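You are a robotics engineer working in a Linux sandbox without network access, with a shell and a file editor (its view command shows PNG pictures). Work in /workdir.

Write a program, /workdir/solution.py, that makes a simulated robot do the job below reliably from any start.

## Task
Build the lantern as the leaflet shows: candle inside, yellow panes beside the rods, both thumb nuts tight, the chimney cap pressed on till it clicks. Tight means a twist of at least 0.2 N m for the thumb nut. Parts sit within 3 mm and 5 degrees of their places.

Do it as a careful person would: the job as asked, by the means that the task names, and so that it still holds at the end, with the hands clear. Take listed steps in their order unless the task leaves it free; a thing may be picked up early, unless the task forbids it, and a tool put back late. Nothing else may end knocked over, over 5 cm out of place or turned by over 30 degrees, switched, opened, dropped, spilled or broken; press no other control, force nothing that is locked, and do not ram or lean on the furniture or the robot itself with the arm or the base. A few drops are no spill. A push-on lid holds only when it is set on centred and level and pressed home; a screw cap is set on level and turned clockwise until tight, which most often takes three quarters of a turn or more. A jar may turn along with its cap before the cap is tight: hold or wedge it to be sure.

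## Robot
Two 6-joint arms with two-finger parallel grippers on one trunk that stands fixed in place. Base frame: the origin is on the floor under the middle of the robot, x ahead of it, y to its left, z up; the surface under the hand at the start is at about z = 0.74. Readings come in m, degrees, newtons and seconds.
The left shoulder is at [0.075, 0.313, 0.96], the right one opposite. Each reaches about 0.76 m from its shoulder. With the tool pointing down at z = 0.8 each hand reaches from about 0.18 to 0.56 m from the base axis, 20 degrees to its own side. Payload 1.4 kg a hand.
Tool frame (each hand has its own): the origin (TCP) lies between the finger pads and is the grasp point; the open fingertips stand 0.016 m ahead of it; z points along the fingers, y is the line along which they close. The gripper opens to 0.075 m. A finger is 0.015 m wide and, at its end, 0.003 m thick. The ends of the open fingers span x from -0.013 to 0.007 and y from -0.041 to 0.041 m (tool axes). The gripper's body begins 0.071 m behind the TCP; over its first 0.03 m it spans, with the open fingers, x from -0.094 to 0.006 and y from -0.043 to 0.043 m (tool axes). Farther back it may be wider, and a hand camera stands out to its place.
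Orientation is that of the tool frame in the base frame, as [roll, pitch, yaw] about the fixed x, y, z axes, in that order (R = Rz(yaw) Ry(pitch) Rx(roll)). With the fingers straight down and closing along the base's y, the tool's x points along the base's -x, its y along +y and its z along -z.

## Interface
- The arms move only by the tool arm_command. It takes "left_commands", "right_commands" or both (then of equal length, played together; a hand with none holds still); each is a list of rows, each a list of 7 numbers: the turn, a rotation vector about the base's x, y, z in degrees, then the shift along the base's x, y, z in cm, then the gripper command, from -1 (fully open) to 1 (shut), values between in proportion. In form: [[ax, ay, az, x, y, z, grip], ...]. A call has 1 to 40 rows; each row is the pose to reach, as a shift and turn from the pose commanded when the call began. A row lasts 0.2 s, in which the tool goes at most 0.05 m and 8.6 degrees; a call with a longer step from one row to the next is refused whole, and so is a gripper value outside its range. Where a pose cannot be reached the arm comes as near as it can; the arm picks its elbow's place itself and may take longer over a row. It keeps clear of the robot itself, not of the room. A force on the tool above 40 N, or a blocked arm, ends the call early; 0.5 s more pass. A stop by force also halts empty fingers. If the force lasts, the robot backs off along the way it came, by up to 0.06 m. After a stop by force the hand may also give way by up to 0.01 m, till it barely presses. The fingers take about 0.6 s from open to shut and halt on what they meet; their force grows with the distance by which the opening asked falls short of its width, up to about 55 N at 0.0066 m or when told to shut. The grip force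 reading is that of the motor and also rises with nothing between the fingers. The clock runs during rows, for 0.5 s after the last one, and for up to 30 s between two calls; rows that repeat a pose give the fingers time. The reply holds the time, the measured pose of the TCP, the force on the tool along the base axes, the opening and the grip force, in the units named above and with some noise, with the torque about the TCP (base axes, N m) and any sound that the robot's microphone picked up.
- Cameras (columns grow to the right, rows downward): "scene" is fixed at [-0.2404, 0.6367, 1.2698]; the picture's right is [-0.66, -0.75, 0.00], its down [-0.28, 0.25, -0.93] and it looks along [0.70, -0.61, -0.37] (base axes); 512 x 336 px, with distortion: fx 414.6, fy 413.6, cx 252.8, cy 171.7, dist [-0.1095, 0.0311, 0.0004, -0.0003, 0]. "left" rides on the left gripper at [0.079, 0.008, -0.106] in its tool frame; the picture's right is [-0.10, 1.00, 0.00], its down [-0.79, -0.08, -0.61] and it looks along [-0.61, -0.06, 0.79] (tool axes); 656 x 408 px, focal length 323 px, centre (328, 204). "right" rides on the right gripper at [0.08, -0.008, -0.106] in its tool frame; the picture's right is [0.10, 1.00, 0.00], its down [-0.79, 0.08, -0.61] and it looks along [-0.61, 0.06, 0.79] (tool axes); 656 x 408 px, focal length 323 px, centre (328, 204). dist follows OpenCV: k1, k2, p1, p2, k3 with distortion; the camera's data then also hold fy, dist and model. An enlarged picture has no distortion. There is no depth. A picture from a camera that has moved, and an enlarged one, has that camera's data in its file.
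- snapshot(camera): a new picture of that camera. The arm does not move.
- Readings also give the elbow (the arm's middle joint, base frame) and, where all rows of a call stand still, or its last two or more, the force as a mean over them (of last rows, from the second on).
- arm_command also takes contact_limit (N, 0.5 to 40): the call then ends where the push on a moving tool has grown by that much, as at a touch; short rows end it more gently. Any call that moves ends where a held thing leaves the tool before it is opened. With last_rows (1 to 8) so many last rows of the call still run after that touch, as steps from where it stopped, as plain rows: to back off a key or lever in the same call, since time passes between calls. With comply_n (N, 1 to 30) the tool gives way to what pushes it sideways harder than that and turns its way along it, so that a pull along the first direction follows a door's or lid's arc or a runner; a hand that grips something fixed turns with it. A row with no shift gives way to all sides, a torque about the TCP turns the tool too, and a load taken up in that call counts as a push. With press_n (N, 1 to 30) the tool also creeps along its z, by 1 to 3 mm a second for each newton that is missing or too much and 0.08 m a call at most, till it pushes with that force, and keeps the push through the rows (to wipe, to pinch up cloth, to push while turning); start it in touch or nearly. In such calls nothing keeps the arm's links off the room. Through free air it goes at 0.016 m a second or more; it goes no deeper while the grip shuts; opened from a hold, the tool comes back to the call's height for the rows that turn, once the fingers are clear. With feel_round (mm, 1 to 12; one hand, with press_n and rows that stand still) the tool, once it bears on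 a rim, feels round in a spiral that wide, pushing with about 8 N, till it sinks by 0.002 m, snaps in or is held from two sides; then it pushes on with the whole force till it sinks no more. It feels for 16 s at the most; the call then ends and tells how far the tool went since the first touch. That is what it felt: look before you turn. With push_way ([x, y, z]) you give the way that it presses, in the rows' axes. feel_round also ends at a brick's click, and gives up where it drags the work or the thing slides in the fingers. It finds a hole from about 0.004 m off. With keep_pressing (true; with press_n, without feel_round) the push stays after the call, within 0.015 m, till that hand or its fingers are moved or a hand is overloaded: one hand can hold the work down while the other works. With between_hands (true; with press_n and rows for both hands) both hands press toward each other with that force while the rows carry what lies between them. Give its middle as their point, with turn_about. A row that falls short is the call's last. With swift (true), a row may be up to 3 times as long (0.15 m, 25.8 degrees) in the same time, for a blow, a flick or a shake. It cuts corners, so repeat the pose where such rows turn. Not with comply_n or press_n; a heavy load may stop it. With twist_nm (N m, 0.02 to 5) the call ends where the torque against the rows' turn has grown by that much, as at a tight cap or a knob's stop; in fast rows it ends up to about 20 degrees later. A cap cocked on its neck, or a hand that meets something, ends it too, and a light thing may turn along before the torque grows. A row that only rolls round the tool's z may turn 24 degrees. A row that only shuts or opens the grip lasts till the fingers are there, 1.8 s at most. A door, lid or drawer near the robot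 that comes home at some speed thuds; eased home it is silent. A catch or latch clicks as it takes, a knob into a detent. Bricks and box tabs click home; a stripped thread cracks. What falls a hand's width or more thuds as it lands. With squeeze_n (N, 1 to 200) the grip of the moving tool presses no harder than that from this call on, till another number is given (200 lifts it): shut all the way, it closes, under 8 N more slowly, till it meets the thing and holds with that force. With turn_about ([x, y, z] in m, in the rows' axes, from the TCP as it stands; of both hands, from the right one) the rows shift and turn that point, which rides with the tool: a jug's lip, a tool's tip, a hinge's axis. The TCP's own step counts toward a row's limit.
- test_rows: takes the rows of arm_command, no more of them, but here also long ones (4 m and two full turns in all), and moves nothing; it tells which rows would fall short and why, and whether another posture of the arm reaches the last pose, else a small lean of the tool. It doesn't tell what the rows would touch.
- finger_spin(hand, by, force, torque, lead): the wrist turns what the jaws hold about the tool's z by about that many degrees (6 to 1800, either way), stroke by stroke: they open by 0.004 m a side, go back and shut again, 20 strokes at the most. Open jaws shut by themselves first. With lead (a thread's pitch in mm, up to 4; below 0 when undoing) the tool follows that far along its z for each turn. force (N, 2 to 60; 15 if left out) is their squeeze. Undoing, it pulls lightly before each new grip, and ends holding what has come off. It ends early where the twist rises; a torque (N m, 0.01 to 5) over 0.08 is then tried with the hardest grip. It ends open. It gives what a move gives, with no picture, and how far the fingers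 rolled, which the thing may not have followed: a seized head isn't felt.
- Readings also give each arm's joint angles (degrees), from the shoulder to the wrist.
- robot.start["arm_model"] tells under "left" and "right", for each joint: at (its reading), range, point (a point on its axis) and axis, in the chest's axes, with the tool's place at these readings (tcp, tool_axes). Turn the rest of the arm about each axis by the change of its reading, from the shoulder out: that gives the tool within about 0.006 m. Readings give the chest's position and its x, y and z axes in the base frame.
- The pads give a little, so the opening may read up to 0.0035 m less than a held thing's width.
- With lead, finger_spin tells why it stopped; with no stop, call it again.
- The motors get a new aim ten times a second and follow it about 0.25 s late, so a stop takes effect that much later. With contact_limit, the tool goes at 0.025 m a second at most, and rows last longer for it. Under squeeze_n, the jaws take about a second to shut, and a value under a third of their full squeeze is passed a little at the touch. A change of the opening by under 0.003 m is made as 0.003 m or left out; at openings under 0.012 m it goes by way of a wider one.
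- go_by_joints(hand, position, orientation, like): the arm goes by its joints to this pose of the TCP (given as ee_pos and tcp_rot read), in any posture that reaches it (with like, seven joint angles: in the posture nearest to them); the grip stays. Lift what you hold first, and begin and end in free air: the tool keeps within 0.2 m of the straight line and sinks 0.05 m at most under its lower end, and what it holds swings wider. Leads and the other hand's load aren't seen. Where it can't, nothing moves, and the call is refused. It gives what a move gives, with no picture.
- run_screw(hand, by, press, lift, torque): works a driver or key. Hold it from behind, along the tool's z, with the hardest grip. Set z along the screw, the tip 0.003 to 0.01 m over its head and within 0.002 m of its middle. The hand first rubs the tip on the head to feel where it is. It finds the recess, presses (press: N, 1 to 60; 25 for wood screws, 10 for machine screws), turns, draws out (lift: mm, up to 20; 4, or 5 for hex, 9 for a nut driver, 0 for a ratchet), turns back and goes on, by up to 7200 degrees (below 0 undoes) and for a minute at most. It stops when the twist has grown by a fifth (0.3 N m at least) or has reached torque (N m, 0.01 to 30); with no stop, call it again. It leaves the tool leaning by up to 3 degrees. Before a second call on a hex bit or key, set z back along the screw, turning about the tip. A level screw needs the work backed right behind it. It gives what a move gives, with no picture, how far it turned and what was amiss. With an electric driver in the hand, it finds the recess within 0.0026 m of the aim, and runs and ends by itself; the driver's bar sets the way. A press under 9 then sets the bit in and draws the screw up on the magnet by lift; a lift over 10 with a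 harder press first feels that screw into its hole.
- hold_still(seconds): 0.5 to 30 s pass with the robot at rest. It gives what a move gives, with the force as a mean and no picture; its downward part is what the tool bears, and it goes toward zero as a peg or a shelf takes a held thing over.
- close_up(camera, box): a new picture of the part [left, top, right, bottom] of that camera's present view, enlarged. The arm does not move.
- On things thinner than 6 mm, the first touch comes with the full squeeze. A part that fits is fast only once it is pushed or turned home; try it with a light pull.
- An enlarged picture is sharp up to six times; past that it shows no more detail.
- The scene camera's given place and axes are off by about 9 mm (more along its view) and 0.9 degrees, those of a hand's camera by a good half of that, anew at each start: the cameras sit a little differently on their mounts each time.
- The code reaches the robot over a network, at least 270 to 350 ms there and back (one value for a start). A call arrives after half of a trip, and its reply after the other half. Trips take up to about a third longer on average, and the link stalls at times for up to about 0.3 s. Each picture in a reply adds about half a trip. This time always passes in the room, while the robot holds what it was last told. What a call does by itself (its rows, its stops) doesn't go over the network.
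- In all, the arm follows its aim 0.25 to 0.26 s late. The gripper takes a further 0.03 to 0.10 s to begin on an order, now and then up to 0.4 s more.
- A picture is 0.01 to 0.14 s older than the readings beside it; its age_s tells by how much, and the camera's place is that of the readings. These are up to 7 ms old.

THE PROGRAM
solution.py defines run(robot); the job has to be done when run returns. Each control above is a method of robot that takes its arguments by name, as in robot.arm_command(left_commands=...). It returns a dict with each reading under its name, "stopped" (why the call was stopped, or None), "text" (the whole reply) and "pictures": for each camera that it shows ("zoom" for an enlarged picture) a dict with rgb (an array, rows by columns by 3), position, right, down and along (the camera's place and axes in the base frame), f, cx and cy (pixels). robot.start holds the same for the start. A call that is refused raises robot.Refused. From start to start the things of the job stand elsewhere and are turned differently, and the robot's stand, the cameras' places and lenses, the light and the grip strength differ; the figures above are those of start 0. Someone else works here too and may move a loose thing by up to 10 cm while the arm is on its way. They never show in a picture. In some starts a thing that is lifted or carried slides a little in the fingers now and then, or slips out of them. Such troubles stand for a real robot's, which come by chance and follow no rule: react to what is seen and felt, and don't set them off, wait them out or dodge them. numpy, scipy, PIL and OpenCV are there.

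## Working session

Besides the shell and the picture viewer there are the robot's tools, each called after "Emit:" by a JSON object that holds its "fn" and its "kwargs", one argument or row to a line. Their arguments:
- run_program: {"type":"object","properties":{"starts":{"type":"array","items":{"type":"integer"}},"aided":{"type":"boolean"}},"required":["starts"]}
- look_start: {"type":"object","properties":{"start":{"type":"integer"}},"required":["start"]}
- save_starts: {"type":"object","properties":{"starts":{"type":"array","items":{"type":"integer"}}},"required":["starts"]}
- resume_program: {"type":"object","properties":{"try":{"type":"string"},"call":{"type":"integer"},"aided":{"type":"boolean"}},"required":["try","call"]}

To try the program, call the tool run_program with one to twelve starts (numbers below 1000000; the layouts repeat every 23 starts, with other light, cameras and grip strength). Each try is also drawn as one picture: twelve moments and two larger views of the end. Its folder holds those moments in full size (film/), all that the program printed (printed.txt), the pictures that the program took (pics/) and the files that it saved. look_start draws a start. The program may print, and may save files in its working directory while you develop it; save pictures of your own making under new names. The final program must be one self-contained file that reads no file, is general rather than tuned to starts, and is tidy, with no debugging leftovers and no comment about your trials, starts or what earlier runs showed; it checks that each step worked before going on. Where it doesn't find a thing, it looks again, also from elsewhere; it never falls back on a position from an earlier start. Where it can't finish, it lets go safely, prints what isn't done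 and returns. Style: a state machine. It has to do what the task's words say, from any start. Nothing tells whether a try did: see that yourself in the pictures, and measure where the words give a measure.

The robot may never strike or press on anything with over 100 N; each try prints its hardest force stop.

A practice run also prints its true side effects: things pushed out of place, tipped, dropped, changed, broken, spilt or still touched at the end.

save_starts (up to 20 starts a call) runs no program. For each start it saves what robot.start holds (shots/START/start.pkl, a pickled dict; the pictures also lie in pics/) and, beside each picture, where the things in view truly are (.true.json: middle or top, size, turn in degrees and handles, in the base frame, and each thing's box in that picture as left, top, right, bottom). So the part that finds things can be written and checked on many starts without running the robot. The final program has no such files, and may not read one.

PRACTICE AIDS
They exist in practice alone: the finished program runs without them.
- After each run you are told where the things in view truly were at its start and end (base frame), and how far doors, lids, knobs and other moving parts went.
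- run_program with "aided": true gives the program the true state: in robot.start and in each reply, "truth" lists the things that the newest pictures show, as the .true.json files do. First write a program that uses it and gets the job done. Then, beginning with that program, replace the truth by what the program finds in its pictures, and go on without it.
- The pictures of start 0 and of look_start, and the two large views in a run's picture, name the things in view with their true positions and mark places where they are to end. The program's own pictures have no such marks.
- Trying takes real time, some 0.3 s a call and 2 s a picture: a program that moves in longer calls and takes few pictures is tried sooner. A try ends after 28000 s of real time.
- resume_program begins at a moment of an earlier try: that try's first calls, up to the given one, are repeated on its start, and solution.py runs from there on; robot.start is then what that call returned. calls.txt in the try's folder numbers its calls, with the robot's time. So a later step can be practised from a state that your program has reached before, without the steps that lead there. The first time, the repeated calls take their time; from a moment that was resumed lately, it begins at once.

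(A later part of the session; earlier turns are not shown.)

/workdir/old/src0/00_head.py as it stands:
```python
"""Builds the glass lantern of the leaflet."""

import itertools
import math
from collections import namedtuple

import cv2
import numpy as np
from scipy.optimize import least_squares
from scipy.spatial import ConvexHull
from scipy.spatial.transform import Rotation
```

```bash
cd /workdir; cat src/00_head.py src/10_geometry.py src/20_kinematics.py src/30_shapes.py
```

```text
"""Builds the glass lantern of the leaflet."""

import itertools
import math
from collections import namedtuple
from functools import cached_property, lru_cache

import cv2
import numpy as np
from numpy.lib.stride_tricks import sliding_window_view
from scipy.spatial import ConvexHull
from scipy.spatial.transform import Rotation

cv2.setNumThreads(1)
# ---------------------------------------------------------------- geometry
# Lengths are in metres and angles in degrees; a pose is a 4 x 4 matrix.

X, Y, Z = np.eye(3)
MM = 1e-3


def vec(*values):
    return np.array(values, float)


def length(v):
    return float(np.linalg.norm(v))


def unit(v):
    return np.asarray(v, float) / np.linalg.norm(v, axis=-1, keepdims=True)


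def level(v):
    """The horizontal part of a vector."""
    return vec(v[0], v[1], 0)


def turn(rotvec):
    """Rotation matrix of a rotation vector."""
    return cv2.Rodrigues(np.radians(np.asarray(rotvec, float)))[0]


def turn_of(R):
    """Rotation vector of a rotation matrix."""
    return Rotation.from_matrix(R[:3, :3]).as_rotvec(degrees=True)


def pose(p=(0, 0, 0), R=None):
    T = np.eye(4)
    T[:3, 3] = p
    if R is not None:
        T[:3, :3] = R
    return T


def flat_pose(x, y, z, yaw):
    return pose((x, y, z), turn(Z * yaw))


def origin(T):
    return T[:3, 3].copy()


def inverse(T):
    return pose(-T[:3, :3].T @ T[:3, 3], T[:3, :3].T)


def apply(T, points):
    return np.asarray(points, float) @ T[:3, :3].T + T[:3, 3]


def shifted(T, shift):
    return pose(T[:3, 3] + shift, T[:3, :3])


def turned(T, R, about):
    """T turned by the rotation R about a point."""
    return pose(about + R @ (T[:3, 3] - about), R @ T[:3, :3])


def nudged(T, step):
    """T moved by a step (shift, then turn) along and about its own axes."""
    return T @ pose(step[:3], turn(step[3:]))


def step_between(A, B):
    """The step that nudges A onto B."""
    D = inverse(A) @ B
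    return np.r_[D[:3, 3], turn_of(D)]


def between(A, B, share):
    return nudged(A, share * step_between(A, B))


def wrap(angle, period=360.0):
    return (angle + period / 2) % period - period / 2


def heading(v):
    return math.degrees(math.atan2(v[1], v[0]))


def yaw_of(T):
    return heading(T[:3, 0])


def toward(azimuth, elevation=0.0):
    a, e = math.radians(azimuth), math.radians(elevation)
    return vec(math.cos(a) * math.cos(e), math.sin(a) * math.cos(e), math.sin(e))


def angle_between(a, b):
    return math.degrees(math.acos(np.clip(unit(a) @ unit(b), -1, 1)))


def lean_of(T):
    return angle_between(T[:3, 2], Z)


def swing(a, b):
    """The shortest rotation that takes direction a to direction b."""
    axis = np.cross(unit(a), unit(b))
    if length(axis) < 1e-9:
        axis = np.cross(a, X if abs(unit(a)[0]) < 0.9 else Y)
    return turn(unit(axis) * angle_between(a, b))


def spread(shift, angle):
    """The uncertainty of a pose along and about its own axes."""
    return np.r_[np.ones(3) * shift, np.ones(3) * angle]
# ---------------------------------------------------------------- arm kinematics

ROOTS = {"left": vec(0.06, 0.3, 0.96), "right": vec(0.06, -0.3, 0.96)}
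SHOULDER_OUT, UPPER_ARM, FOREARM, WRIST_DROP = 0.02, 0.264, vec(0.245, 0, 0.06), 0.0739
WRIST_TO_TCP = vec(0.044, 0, 0.1663)
FINGERS_DOWN = np.diag([-1.0, 1.0, -1.0])
JOINT_LOW, JOINT_HIGH = vec(-110, -25, 30, -87, -87, -117), vec(110, 105, 150, 87, 87, 117)
JOINT_SPRING = np.radians(vec(80, 80, 80, 20, 10, 10))


def tool_axes(yaw, tilt=0.0):
    """Fingers down with the camera behind them, then tipped forward and turned to a heading."""
    return turn(Z * yaw) @ turn(-Y * tilt) @ FINGERS_DOWN


def chain(hand, q):
    """The tool's pose, and a point on and the direction of each joint's axis."""
    plane = turn(Z * q[0])
    shoulder = ROOTS[hand] + plane[:, 0] * SHOULDER_OUT
    elbow = shoulder + toward(q[0], 90 - q[1]) * UPPER_ARM
    wrist = elbow + plane @ turn(Y * (q[1] + q[2] - 90)) @ FOREARM
    pitched = plane @ turn(Y * (q[1] + q[2] + q[3] - 180))
    centre = wrist - pitched[:, 2] * WRIST_DROP
    rolled = pitched @ turn(X * q[4])
    R = rolled @ turn(Z * q[5]) @ FINGERS_DOWN
    points = np.array([ROOTS[hand], shoulder, elbow, wrist, centre, centre])
    axes = np.array([Z, plane[:, 1], plane[:, 1], plane[:, 1], pitched[:, 0], rolled[:, 2]])
    return pose(centre + R @ WRIST_TO_TCP, R), points, axes


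def forward(hand, q):
    return chain(hand, q)[0]


def backward(hand, T):
    """Joint angles for a pose of the tool; out of reach, the elbow comes out straight."""
    centre = T[:3, 3] - T[:3, :3] @ WRIST_TO_TCP - ROOTS[hand]
    bearing = heading(centre)
    M = turn(-Z * bearing) @ T[:3, :3] @ FINGERS_DOWN
    pitch = math.atan2(M[0, 2], M[2, 2])
    out = math.hypot(centre[0], centre[1]) - SHOULDER_OUT + WRIST_DROP * math.sin(pitch)
    up = centre[2] + WRIST_DROP * math.cos(pitch)
    fore = math.hypot(FOREARM[0], FOREARM[2])
    cosine = (out ** 2 + up ** 2 - UPPER_ARM ** 2 - fore ** 2) / (2 * UPPER_ARM * fore)
    bend = math.acos(max(-1, min(1, cosine)))
    lift = math.atan2(out, up) - math.atan2(fore * math.sin(bend), UPPER_ARM + fore * math.cos(bend))
    elbow = bend + math.atan2(FOREARM[2], FOREARM[0])
    rest = (lift, elbow, pitch + math.pi - lift - elbow,
            math.asin(max(-1, min(1, -M[1, 2]))), math.atan2(M[1, 0], M[1, 1]))
    return np.r_[bearing, np.degrees(rest)]


def joint_room(q):
    """How far the joints are from their nearest limit."""
    return float(np.minimum(q - JOINT_LOW, JOINT_HIGH - q).min())


def joint_torques(hand, q, force, at):
    """What a force, acting at a point given in the tool's frame, puts on the joints."""
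    T, points, axes = chain(hand, q)
    return (np.cross(apply(T, at) - points, force) * axes).sum(1)
# ---------------------------------------------------------------- edge models


class Shape:
    """A rigid part as a set of edges, and of convex solids that hide edges and can be hit."""

    def __init__(self):
        self.lines, self.circles, self.cones, self.solids = [], [], [], []

    def path(self, corners):
        self.lines += list(zip(corners, corners[1:]))
        return self

    def loop(self, corners):
        return self.path([*corners, corners[0]])

    def circle(self, radius, z, centre=(0, 0)):
        self.circles.append((vec(*centre, z), radius))
        return self

    def solid(self, corners):
        planes = np.unique(ConvexHull(corners).equations.round(6), axis=0)
        self.solids.append((np.asarray(corners, float), planes))
        return self

    def stack(self, levels, centre=(0, 0)):
        """A square-cut solid through levels of (half x, half y, z)."""
        rings = np.array([rectangle(a, b, z, centre) for a, b, z in levels])
        self.loop(rings[0]).loop(rings[-1])
        for k in range(4):
            self.path(rings[:, k])
        return self.solid(np.vstack(rings))

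    def lathe(self, levels, centre=(0, 0), rims=(0, -1)):
        """A round solid through levels of (radius, z)."""
        for k in rims:
            self.circle(*levels[k], centre)
        for (r0, z0), (r1, z1) in zip(levels, levels[1:]):
            self.cones.append((vec(*centre, z0), r0, vec(*centre, z1), r1))
        spokes = np.array([toward(a) for a in range(0, 360, 20)])
        return self.solid(np.vstack([vec(*centre, z) + r * spokes for r, z in levels]))

    def scaled(self, factor):
        other = Shape()
        other.lines = [(np.multiply(a, factor), np.multiply(b, factor)) for a, b in self.lines]
        other.circles = [(c * factor, r * factor) for c, r in self.circles]
        other.cones = [tuple(v * factor for v in cone) for cone in self.cones]
        other.solids = [(c * factor, p * (1, 1, 1, factor)) for c, p in self.solids]
        return other

    @cached_property
    def corners(self):
        return np.vstack([corners for corners, _ in self.solids])

    @cached_property
    def middle(self):
        return (self.corners.min(0) + self.corners.max(0)) / 2

    @cached_property
    def extent(self):
        return self.corners.max(0) - self.middle

    @cached_property
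    def radius(self):
        return np.linalg.norm(self.corners - self.middle, axis=1).max()

    @cached_property
    def skin(self):
        """Points spread over the solids' surfaces."""
        lines = [corners[[face[k - 1], face[k]]] for corners, _ in self.solids
                 for face in ConvexHull(corners).simplices for k in range(3)]
        points = np.vstack([self.corners, spread_along(lines, 8 * MM)[0]])
        return points[np.unique((points / (3 * MM)).round(), axis=0, return_index=True)[1]]

    def samples(self, eye, spacing):
        """Points on the edges as seen from the eye, and the edges' directions there."""
        points, ways = ([part] for part in spread_along(self.lines + self._outlines(eye), spacing))
        for centre, radius in self.circles:
            a = np.linspace(0, 2 * np.pi, max(10, int(2 * np.pi * radius / spacing)), False)
            points.append(centre + radius * np.column_stack([np.cos(a), np.sin(a), 0 * a]))
            ways.append(np.column_stack([-np.sin(a), np.cos(a), 0 * a]))
        return np.vstack(points), np.vstack(ways)

    def _outlines(self, eye):
        lines = []
        for a, r0, b, r1 in self.cones:
            v = eye - a
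            grazing = (r0 + (r1 - r0) * v[2] / (b[2] - a[2])) / max(math.hypot(*v[:2]), 1e-9)
            if abs(grazing) < 1:
                for side in (-1, 1):
                    spoke = toward(heading(v) + side * math.degrees(math.acos(grazing)))
                    lines.append((a + r0 * spoke, b + r1 * spoke))
        return lines

    def hides(self, eye, points, margin):
        """Which points lie behind the solids, these being grown by the margin."""
        hidden = np.zeros(len(points), bool)
        rays = points - eye
        miss = np.linalg.norm(np.cross(unit(rays), self.middle - eye), axis=1)
        near = miss < self.radius + 2 * abs(margin)
        if near.any():
            for _, planes in self.solids:
                start = planes[:, :3] @ eye + planes[:, 3] - margin
                rate = planes[:, :3] @ rays[near].T
                at = -start[:, None] / np.where(np.abs(rate) < 1e-12, 1e-12, rate)
                enter = np.where(rate < 0, at, 0).max(0)
                leave = np.where(rate >= 0, at, 1).min(0)
                hidden[near] |= enter < np.minimum(leave, 1)
        return hidden

    def distance(self, points):
        """About how far each point lies outside the solids."""
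        return np.min([(planes[:, :3] @ points.T + planes[:, 3:]).max(0)
                       for _, planes in self.solids], axis=0)


def spread_along(lines, spacing):
    """Evenly spaced points on straight lines, and the lines' directions there."""
    lines = np.array(lines, float).reshape(-1, 2, 3)
    spans = lines[:, 1] - lines[:, 0]
    counts = (np.linalg.norm(spans, axis=1) / spacing).astype(int) + 1
    line = np.repeat(np.arange(len(lines)), counts)
    share = (np.arange(len(line)) - (np.cumsum(counts) - counts)[line] + 0.5) / counts[line]
    return lines[line, 0] + share[:, None] * spans[line], unit(spans)[line]


def gap_between(a, A, b, B, limit):
    """The gap between shape a at pose A and shape b at pose B, as far as it is under the limit."""
    gap = limit
    if length(apply(A, a.middle) - apply(B, b.middle)) < a.radius + b.radius + limit:
        for one, other, T in ((a, b, inverse(B) @ A), (b, a, inverse(A) @ B)):
            points = apply(T, one.skin)
            points = points[(np.abs(points - other.middle) < other.extent + limit).all(1)]
            if len(points):
                gap = min(gap, other.distance(points).min())
    return gap


def rectangle(a, b, z, centre=(0, 0)):
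    return vec(*centre, z) + np.array([(a, b, 0), (-a, b, 0), (-a, -b, 0), (a, -b, 0)])
```

```bash
cd /workdir; cat src/35_parts.py src/40_vision.py src/50_calibration.py
```

```text
# ---------------------------------------------------------------- the parts
# Each part's frame has its origin in the middle of its underside, with z up.
# The shapes are drawn in millimetres.

TABLE = 0.74
SIDES = (-1, 1)
QUARTERS = list(itertools.product(SIDES, SIDES))
RACK_ROW = (-69, -23, 23, 69)


def make_base():
    shape = Shape().stack([(94, 67, 0), (94, 67, 5)]).stack([(92, 65, 5), (92, 65, 24)])
    for i, j in QUARTERS:
        shape.loop(rectangle(7.4, 7.4, 24, (50 * i, 50 * j)))
    for i in SIDES:
        shape.lathe([(6.5, 24), (6.5, 130)], (80.1 * i, 0))
        shape.lathe([(3, 130), (3, 146)], (80.1 * i, 0), rims=(-1,))
    return shape.lathe([(23, 24), (23, 34)]).circle(19.5, 34).scaled(MM)


def make_post():
    def bar(half, taper, centre):
        tip = half - taper
        shape.stack([(tip, tip, 0), (half, half, 5), (half, half, 119), (tip, tip, 124)], centre)
    shape = Shape()
    bar(3, 0.95, (0, 0))
    for i, j in QUARTERS:
        bar(2.57, 1.08, (4.43 * i, 4.43 * j))
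    return shape.scaled(MM)


def make_pane():
    shape = Shape()
    half = (45, 0), (46.5, 2), (46.5, 103), (45, 105)
    rim = [*half, *((-x, z) for x, z in half[::-1])]
    for side in SIDES:
        shape.loop([vec(x, 1.5 * side, z) for x, z in rim])
    return shape.solid([a for a, _ in shape.lines]).scaled(MM)


def make_roof():
    shape = Shape().stack([(94, 67, 0), (94, 67, 3.4)]).stack([(48, 56.2, 3.4), (17, 17, 27.5)])
    shape.lathe([(15, 27.5), (15, 49.6)])
    shape.lathe([(11.3, 49.6), (11.3, 59), (10.3, 62)], rims=(0, 2))
    return shape.circle(4, 3.4, (80, 0)).circle(4, 3.4, (-80, 0)).scaled(MM)


def make_rack():
    shape = Shape().stack([(95, 95, 0), (95, 95, 10)])
    shape.stack([(88.3, 14, 10), (88.3, 14, 34)], (0, -66))
    for x in RACK_ROW:
        shape.stack([(7.7, 45, 10), (7.7, 45, 30)], (x, 40))
    return shape.scaled(MM)


@lru_cache(maxsize=None)
def make_hand(half, camera=False):
    """The gripper in its tool frame, for half its opening; its edges are those its camera sees."""
    shape = Shape()
    for side in SIDES:
        tip, knuckle, root, outer, heel = (
            [vec(x, side * (y + half), z) for x, y, z in corners] for corners in (
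                [(-7.7, -0.2, 14.8), (6, 0, 16), (6, 2.8, 16), (-7.7, 2.7, 14.8)],
                [(6.1, 0.3, -11.4), (6.2, 7.6, -11.4), (-28.5, 1, -11.4), (-28.5, 6, -11.4)],
                [(8.2, 20, -63.1), (8.2, 4, -63.1), (-66, 2, -55), (-70, 22, -63)],
                [(6.2, 25.2, -53.2)],
                [(-44.7, 1.3, -30.6)]))
        shape.path(heel + tip[:3] + knuckle[1:2] + outer).path(root[:2])
        shape.solid(tip + knuckle).solid(knuckle + outer + root)
    shape.solid(np.vstack([rectangle(51, max(43, half + 25), z, (-44, 0)) for z in (-65, -101)]))
    shape.solid(np.vstack([rectangle(34, 34, z, (-44, 0)) for z in (-101, -200)]))
    if camera:
        lens = pose((80, 0, -106), turn(-Y * 37.5))
        shape.solid(apply(lens, np.vstack([rectangle(22, 30, z) for z in (3, -28)])))
        shape.solid(np.vstack([rectangle(50, 12, z, (40, 0)) for z in (-122, -140)]))
    return shape.scaled(MM)


def hand_shape(opening, camera=False):
    return make_hand(round(opening / MM * 2) / 4, camera)


BASE, POST, PANE, ROOF, RACK = make_base(), make_post(), make_pane(), make_roof(), make_rack()
CANDLE = Shape().lathe([(17.5, 0), (19, 1.6), (19, 58.5), (18.4, 59.8)]).scaled(MM)
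NUT = Shape().lathe([(12.8, 5), (12.8, 15.1)]).lathe([(7, 0), (7, 5)], rims=(0,))
NUT = NUT.circle(3.3, 15.1).scaled(MM)
CAP = Shape().lathe([(17, 0), (17, 13.1), (11, 21.9)], rims=(0, 1, 2)).scaled(MM)
BOARD = Shape().stack([(110, 110, 0), (110, 110, 10)]).scaled(MM)
PLATFORM = Shape().stack([(150, 500, 740), (150, 500, 915)]).scaled(MM)
# ---------------------------------------------------------------- pictures

LINEAR = ((np.arange(256) / 255) ** 2.2).astype(np.float32)
EDGE_FLOOR = 0.025
DIRECTIONS = 8
PAD = 64

Blocker = namedtuple("Blocker", "shape pose margin")
Fit = namedtuple("Fit", "pose info share count")


class Picture:
    """A picture of a hand camera; place is the camera's pose and slack how far that may be off."""

    def __init__(self, data, place, slack=1.5 * MM):
        self.rgb = np.ascontiguousarray(np.asarray(data["rgb"])[:, :, :3])
        self.f = float(data["f"])
        self.centre = vec(data["cx"] - 0.5, data["cy"] - 0.5)
        self.size = vec(*self.rgb.shape[1::-1])
        self.place, self.slack = place, slack
        self.clear = np.ones(self.rgb.shape[:2], np.uint8)
        self.fields = {}
        r, g, b = cv2.split(cv2.GaussianBlur(cv2.LUT(self.rgb, LINEAR), (0, 0), 0.8))
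        self.tones = cv2.merge([(r + g + b) / 3, 1.2 * (r - g), 0.7 * ((r + g) / 2 - b)])
        self.brightness = cv2.GaussianBlur(self.tones[:, :, 0], (0, 0), 1.0) + 0.02

    @property
    def eye(self):
        return self.place[:3, 3]

    def local(self, points):
        return (np.asarray(points, float) - self.eye) @ self.place[:3, :3]

    def pixels(self, points):
        seen = self.local(points)
        return seen[..., :2] / np.maximum(seen[..., 2:], 1e-3) * self.f + self.centre

    def rays(self, pixels):
        flat = (np.asarray(pixels, float) - self.centre) / self.f
        return np.concatenate([flat, np.ones_like(flat[..., :1])], axis=-1) @ self.place[:3, :3].T

    def at_height(self, pixels, z):
        rays = self.rays(pixels)
        return self.eye + rays * (z - self.eye[2]) / np.minimum(rays[..., 2:], -1e-3)

    def outline(self, shape, T):
        """The pixels that a shape covers."""
        mask = np.zeros_like(self.clear)
        for corners, _ in shape.solids:
            pixels = self.pixels(apply(T, corners)).clip(-2e4, 2e4)
            cv2.fillConvexPoly(mask, cv2.convexHull(pixels.round().astype(np.int32)), 1)
        return mask

    def mask_out(self, shape, T, margin):
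        gap = cv2.distanceTransform(1 - self.outline(shape, T), cv2.DIST_L2, 3)
        self.clear[gap < margin] = 0

    def shows(self, pixels):
        inside = ((pixels > 3) & (pixels < self.size - 4)).all(-1)
        u, v = np.where(inside[..., None], pixels, 0).round().astype(int).T
        return inside & (self.clear[v, u] > 0)

    def edges_near(self, pixels, normals, reach, keep=3):
        """Offsets and strengths of the strongest edges along each normal."""
        pitch = max(0.5, reach / 24)
        offsets = np.arange(-reach - pitch, reach + 1.5 * pitch, pitch)
        along = normals[:, None, ::-1] * (1, -1)
        line = pixels[:, None] + normals[:, None] * offsets[:, None]
        profile = sum(sample(self.tones, line + k * along) for k in (-1.5, 0, 1.5)) / 3
        change = np.linalg.norm(np.gradient(profile, pitch, axis=1), axis=2)
        before, here, after = change[:, :-2], change[:, 1:-1], change[:, 2:]
        strength = here / sample(self.brightness, line[:, 1:-1])
        peak = (here > before) & (here >= after) & (strength > EDGE_FLOOR)
        peak &= strength > 0.2 * strength.max(1, keepdims=True)
        bend = np.minimum(before - 2 * here + after, -1e-9)
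        place = offsets[1:-1] + 0.5 * pitch * (before - after) / bend
        best = np.argsort(-strength * peak, axis=1)[:, :keep]
        return (np.take_along_axis(np.where(peak, place, 1e6), best, 1),
                np.take_along_axis(strength, best, 1))

    @cached_property
    def colours(self):
        """A mask for each material's colour."""
        r, g, b = cv2.split(np.log(cv2.GaussianBlur(self.rgb, (0, 0), 0.8).astype(np.float32) + 6))
        red, yellow = r - g + 0.03, g - b - 0.02
        brass = (yellow - np.maximum(red, 0) > 0.25) & (red > -0.2)
        return {"green": (red < -0.17) & (yellow > 0.03),
                "brass": brass,
                "wood": (red > 0.14) & (yellow > 0.12) & ~brass & (red - yellow < 0.2),
                "red": (red > 0.4) & (red - yellow > 0.3),
                "white": (np.abs(red - 0.02) < 0.17) & (np.abs(yellow - 0.05) < 0.17) & (g > 4.1)}

    def coloured(self, shape, T, colours):
        """The share of a shape's pixels that have one of the colours."""
        inside = (self.outline(shape, T) & self.clear) > 0
        fitting = np.any([self.colours[colour][inside] for colour in colours], axis=0)
        return fitting.sum() / max(inside.sum(), 1)

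    @cached_property
    def edges(self):
        """Strength (0 to 1) and direction of the edge at each pixel."""
        gx = cv2.Sobel(self.tones, cv2.CV_32F, 1, 0, scale=1 / 8)
        gy = cv2.Sobel(self.tones, cv2.CV_32F, 0, 1, scale=1 / 8)
        xx, yy, xy = (np.einsum("ijk,ijk->ij", a, b) for a, b in ((gx, gx), (gy, gy), (gx, gy)))
        strength = np.sqrt(xx + yy) / self.brightness
        strength = np.clip((strength - EDGE_FLOOR) / (3 * EDGE_FLOOR), 0, 1) * self.clear
        return strength, np.arctan2(2 * xy, xx - yy)

    def field(self, scale):
        """For each direction a shrunken map that is high on its edges and zero on average."""
        if scale not in self.fields:
            strength, doubled = self.edges
            maps = []
            for k in range(DIRECTIONS):
                m = strength * np.clip(3 * np.cos(doubled - 2 * np.pi * k / DIRECTIONS) - 1.6, 0, 1)
                if scale > 1:
                    m = cv2.dilate(m, np.ones((scale, scale), np.uint8))
                    m = cv2.resize(m, None, fx=1 / scale, fy=1 / scale, interpolation=cv2.INTER_AREA)
                m = cv2.GaussianBlur(m, (0, 0), 0.7) - 0.7 * cv2.blur(m, (11, 11))
                maps.append(np.pad(m, 2 * PAD))
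            self.fields[scale] = np.array(maps, np.float32)
        return self.fields[scale]


def sample(image, pixels):
    return cv2.remap(image, pixels.astype(np.float32), None, cv2.INTER_LINEAR,
                     borderMode=cv2.BORDER_REPLICATE)


def facing_edges(picture, shape, T, blockers=(), spacing=6.0):
    """Points and directions (in the shape's frame) of the edges that nothing hides."""
    eye = apply(inverse(T), picture.eye)
    points, ways = shape.samples(eye, spacing * length(shape.middle - eye) / picture.f)
    keep = ~shape.hides(eye, points, -0.12 * MM) & (picture.local(apply(T, points))[:, 2] > 0.02)
    keep &= np.abs((ways * unit(points - eye)).sum(1)) < 0.985
    points, ways = points[keep], ways[keep]
    for other in blockers:
        back = inverse(other.pose)
        keep = ~other.shape.hides(apply(back, picture.eye), apply(back @ T, points), other.margin)
        points, ways = points[keep], ways[keep]
    return points, ways


def edge_pixels(picture, T, points, ways):
    pixels = picture.pixels(apply(T, points))
    along = unit(picture.pixels(apply(T, points + 1e-4 * ways)) - pixels + 1e-12)
    return pixels, along[:, ::-1] * (1, -1)


def search(picture, shape, guesses, reach, scale=2, blockers=(), keep_height=True):
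    """Slide each guessed pose over the picture by up to reach pixels; (score, pose), best first."""
    span = int(np.clip(reach / scale, 1, PAD))
    windows = sliding_window_view(picture.field(scale), (2 * span + 1,) * 2, axis=(1, 2))
    found = []
    for T in guesses:
        points, ways = facing_edges(picture, shape, T, blockers, spacing=3.0 * scale)
        pixels, normals = edge_pixels(picture, T, points, ways)
        near = ((pixels > -span * scale) & (pixels < picture.size + (span - 2) * scale)).all(1)
        if near.sum() < 8:
            continue
        u, v = ((pixels[near] + 0.5) / scale + 2 * PAD - span).astype(int).T
        k = np.round(np.arctan2(*normals[near].T[::-1]) / np.pi * DIRECTIONS).astype(int)
        scores = windows[k % DIRECTIONS, v, u].sum(0) / len(points)
        row, column = np.unravel_index(scores.argmax(), scores.shape)
        middle = apply(T, shape.middle)
        pixel = picture.pixels(middle) + (vec(column, row) - span) * scale
        if keep_height:
            moved = picture.at_height(pixel, middle[2])
        else:
            moved = picture.eye + unit(picture.rays(pixel)) * length(middle - picture.eye)
        found.append((float(scores.max()), shifted(T, moved - middle)))
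    return sorted(found, key=lambda f: -f[0])


class EdgeMatch:
    """A shape's edge points paired with the edges that one picture shows near them."""

    def __init__(self, picture, shape, T, blockers, reach):
        points, ways = facing_edges(picture, shape, T, blockers)
        pixels, normals = edge_pixels(picture, T, points, ways)
        shown = picture.shows(pixels)
        self.picture, self.points, self.normals = picture, points[shown], normals[shown]
        self.targets = self.strengths = np.zeros((0, 1))
        if shown.any():
            offsets, self.strengths = picture.edges_near(pixels[shown], self.normals, reach)
            self.targets = (pixels * normals).sum(1)[shown, None] + offsets

    def misses(self, T):
        """For each point the distance to the nearest edge, and how clear that edge is."""
        here = (self.picture.pixels(apply(T, self.points)) * self.normals).sum(1)
        gaps = self.targets - here[:, None]
        nearest = np.arange(len(gaps)), np.abs(gaps).argmin(1)
        return gaps[nearest], np.minimum(self.strengths[nearest] / (3 * EDGE_FLOOR), 1)

    def hits(self, T):
        misses, clarity = self.misses(T)
        return clarity * np.clip(2 - np.abs(misses), 0, 1)

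    def rates(self, T):
        """Pixels that each point moves along its normal for a unit step of the pose."""
        seen = self.picture.local(apply(T, self.points))
        inward = -(self.normals * seen[:, :2]).sum(1) / seen[:, 2]
        push = np.column_stack([self.normals, inward]) * self.picture.f / seen[:, 2:]
        push = push @ self.picture.place[:3, :3].T @ T[:3, :3]
        return np.hstack([push, np.radians(np.cross(self.points, push))])

    def equations(self, T, width):
        rates, (misses, clarity) = self.rates(T), self.misses(T)
        weights = clarity / (1 + (misses / width) ** 2) ** 2 / max(width, 1.5) ** 2
        return rates.T @ (rates * weights[:, None]), rates.T @ (weights * misses)


def firmness(picture, shape, T):
    """How firmly a picture binds a pose, given its camera's slack and the doubt in its depth."""
    sight = apply(inverse(T), picture.eye) - shape.middle
    doubt = np.diag(np.square(spread(picture.slack, 0.1 + 100 * picture.slack)))
    doubt[:3, :3] += np.outer(sight, sight) * (0.12 * MM / shape.radius) ** 2
    return np.linalg.inv(doubt)


def fit_edges(pictures, shape, T, doubt, blockers=(), reaches=(10, 5, 3), prior=None):
    """Refine the pose T so that the shape's edges meet those in the pictures.

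    doubt is the spread of the prior pose, which is T unless given."""
    prior = T if prior is None else prior
    stiffness = np.diag(1 / np.square(doubt))
    firm = [firmness(picture, shape, T) for picture in pictures]
    slips = [np.zeros(6) for _ in pictures]
    for reach in reaches:
        matches = [EdgeMatch(picture, shape, nudged(T, slip), blockers, reach)
                   for picture, slip in zip(pictures, slips)]
        for width in np.geomspace(reach * 0.7, max(0.7, reach * 0.2), 5):
            info, pull, parts = np.zeros((6, 6)), stiffness @ step_between(T, prior), []
            for match, slip, C in zip(matches, slips, firm):
                H, b = match.equations(nudged(T, slip), width)
                give, b = np.linalg.inv(H + C), b + H @ slip
                info, pull = info + C @ give @ H, pull + C @ give @ b
                parts.append((give @ b, give @ H))
            step = np.linalg.solve(info + stiffness, pull)
            T, slips = nudged(T, step), [a - B @ step for a, B in parts]
    hits = np.concatenate([m.hits(nudged(T, slip)) for m, slip in zip(matches, slips)])
    return Fit(T, info, float(hits.sum() / max(len(hits), 1)), len(hits))
# ---------------------------------------------------------------- self-calibration


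class Calibration:
    """A Kalman filter that learns from pictures of the fingers and of the lantern's base
    where each tool and camera truly is for given readings, and where the base stands."""

    OFFSET, FLEX, LOCAL, ROOT, MOUNT = (np.arange(6) + 6 * k for k in range(5))
    FIRST, PLACE = {"left": 0, "right": 30}, np.arange(60, 63)
    MEAN = np.r_[np.zeros(6), 0, 1.2, -1, 8, 13, 3, np.zeros(10), -1.1, np.zeros(7)]
    LOCAL_DOUBT = vec(0.06, 0.1, 0.1, 0.15, 0.15, 0.15)
    DOUBT = np.r_[0.15, 0.8, 0.8, 2.5, 2, 2, 0.1, 1, 2, 4, 3, 6, LOCAL_DOUBT,
                  12 * MM, 2 * MM, 3 * MM, 0.1, 0.4, 0.3, 4 * MM, 3 * MM, 5 * MM, 0.35, 0.35, 0.35]
    BACKLASH = vec(0.12, 0.04, 0.04, 0.05, 0.05, 0.05)
    HAND_CENTRE = vec(-0.04, 0, -0.12)

    def __init__(self, given_mounts):
        self.given_mounts = given_mounts
        self.x = np.r_[self.MEAN, self.MEAN, 0, 0, 0]
        self.cov = np.diag(np.r_[self.DOUBT, self.DOUBT, 1, 1, 1] ** 2)
        self.last_seen = {hand: np.zeros(6) for hand in ROOTS}

    def part(self, hand, which):
        return self.x[self.FIRST[hand] + which]

    def nearness(self, hand, q):
        """How much of the error seen in the last picture is still there in this posture."""
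        return math.exp(-np.abs(q - self.last_seen[hand]).max() / 40)

    def levers(self, hand, q):
        return joint_torques(hand, q, -Z, self.HAND_CENTRE)

    def true_joints(self, hand, q):
        return (q + self.part(hand, self.OFFSET) + self.part(hand, self.FLEX) * self.levers(hand, q)
                + self.part(hand, self.LOCAL) * self.nearness(hand, q))

    def root_error(self, hand):
        return nudged(pose(ROOTS[hand]), self.part(hand, self.ROOT)) @ pose(-ROOTS[hand])

    def tool(self, hand, q):
        return self.root_error(hand) @ forward(hand, self.true_joints(hand, q))

    def joints(self, hand, T):
        """The readings at which the tool truly has the pose T."""
        wanted = q = backward(hand, inverse(self.root_error(hand)) @ T)
        for _ in range(2):
            q = wanted - (self.true_joints(hand, q) - q)
        return q

    def mount(self, hand):
        return nudged(self.given_mounts[hand], self.part(hand, self.MOUNT))

    def camera(self, hand, q):
        return self.tool(hand, q) @ self.mount(hand)

    @property
    def base(self):
        x, y, yaw = self.x[self.PLACE]
        return flat_pose(x, y, TABLE, yaw)

    def place_base(self, T):
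        """Start afresh with the base somewhere near T."""
        self.x[self.PLACE] = T[0, 3], T[1, 3], yaw_of(T)
        self.cov[self.PLACE], self.cov[:, self.PLACE] = 0, 0
        self.cov[self.PLACE, self.PLACE] = np.square([0.03, 0.03, 10])

    def learn(self, model, noise):
        """An iterated update; model gives the residual and its rates for the present state."""
        start = self.x.copy()
        for _ in range(3):
            residual, H = model()
            gain = self.cov @ H.T @ np.linalg.inv(H @ self.cov @ H.T + noise)
            self.x = start + gain @ (residual + H @ (self.x - start))
        rest = np.eye(len(start)) - gain @ H
        self.cov = rest @ self.cov @ rest.T + gain @ noise @ gain.T

    def see_fingers(self, hand, seen, info):
        """seen is the tool's pose in its camera's frame."""
        def model():
            mount, H = self.mount(hand), np.zeros((6, len(self.x)))
            H[:, self.FIRST[hand] + self.MOUNT] = -frame_rates(mount, np.eye(4))
            return step_between(inverse(mount), seen), H
        self.learn(model, covariance(info) + np.diag(spread(0.2 * MM, 0.2) ** 2))

    def base_rates(self, hand, q):
        """How the base's seen pose changes with the state, and the noise that backlash adds."""
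        base, first, H = self.base, self.FIRST[hand], np.zeros((6, len(self.x)))
        _, points, axes = chain(hand, self.true_joints(hand, q))
        joints = -turn_rates(points, axes, base)
        H[:, first + self.OFFSET] = joints
        H[:, first + self.FLEX] = joints * self.levers(hand, q)
        H[:, first + self.LOCAL] = joints * self.nearness(hand, q)
        H[:, first + self.ROOT] = -frame_rates(pose(ROOTS[hand]), base)
        H[:, first + self.MOUNT] = -frame_rates(self.camera(hand, q), base)
        H[:, self.PLACE] = frame_rates(pose(origin(base)), base)[:, [0, 1, 5]]
        return H, joints * self.BACKLASH ** 2 @ joints.T

    def base_doubt(self, hand, q):
        """The spread of the pose at which a camera will see the base."""
        H, backlash = self.base_rates(hand, q)
        return np.sqrt(np.diag(H @ self.cov @ H.T + backlash)) + spread(1 * MM, 0.2)

    def see_base(self, hand, q, seen, info):
        """seen is the base's pose in the camera's frame."""
        def model():
            residual = step_between(self.base, self.camera(hand, q) @ seen)
            return residual, self.base_rates(hand, q)[0]
        local, kept = self.FIRST[hand] + self.LOCAL, self.nearness(hand, q)
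        self.x[local] *= kept
        self.cov[local] *= kept
        self.cov[:, local] *= kept
        self.cov[local, local] += (1 - kept ** 2) * self.LOCAL_DOUBT ** 2
        self.cov[self.PLACE, self.PLACE] += np.square([0.1 * MM, 0.1 * MM, 0.05])
        self.last_seen[hand] = q
        H, backlash = self.base_rates(hand, q)
        noise = covariance(info) + backlash + np.diag(spread(0.25 * MM, 0.06) ** 2)
        residual = model()[0]
        if residual @ np.linalg.solve(H @ self.cov @ H.T + noise, residual) > 40:
            self.place_base(self.base)
        self.learn(model, noise)


def covariance(info):
    return np.linalg.inv(info + np.diag(1 / spread(0.05, 20) ** 2))


def turn_rates(points, axes, T):
    """The step of T for one degree about each of the axes, which pass through the points."""
    shifts = np.radians(np.cross(axes, origin(T) - points))
    return np.hstack([shifts @ T[:3, :3], axes @ T[:3, :3]]).T


def frame_rates(frame, T):
    """The step of T when it rides on a frame that makes a unit step."""
    axes = frame[:3, :3].T
    shifts = np.vstack([(axes @ T[:3, :3]).T, np.zeros((3, 3))])
    return np.hstack([shifts, turn_rates(np.tile(origin(frame), (3, 1)), axes, T)])
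```

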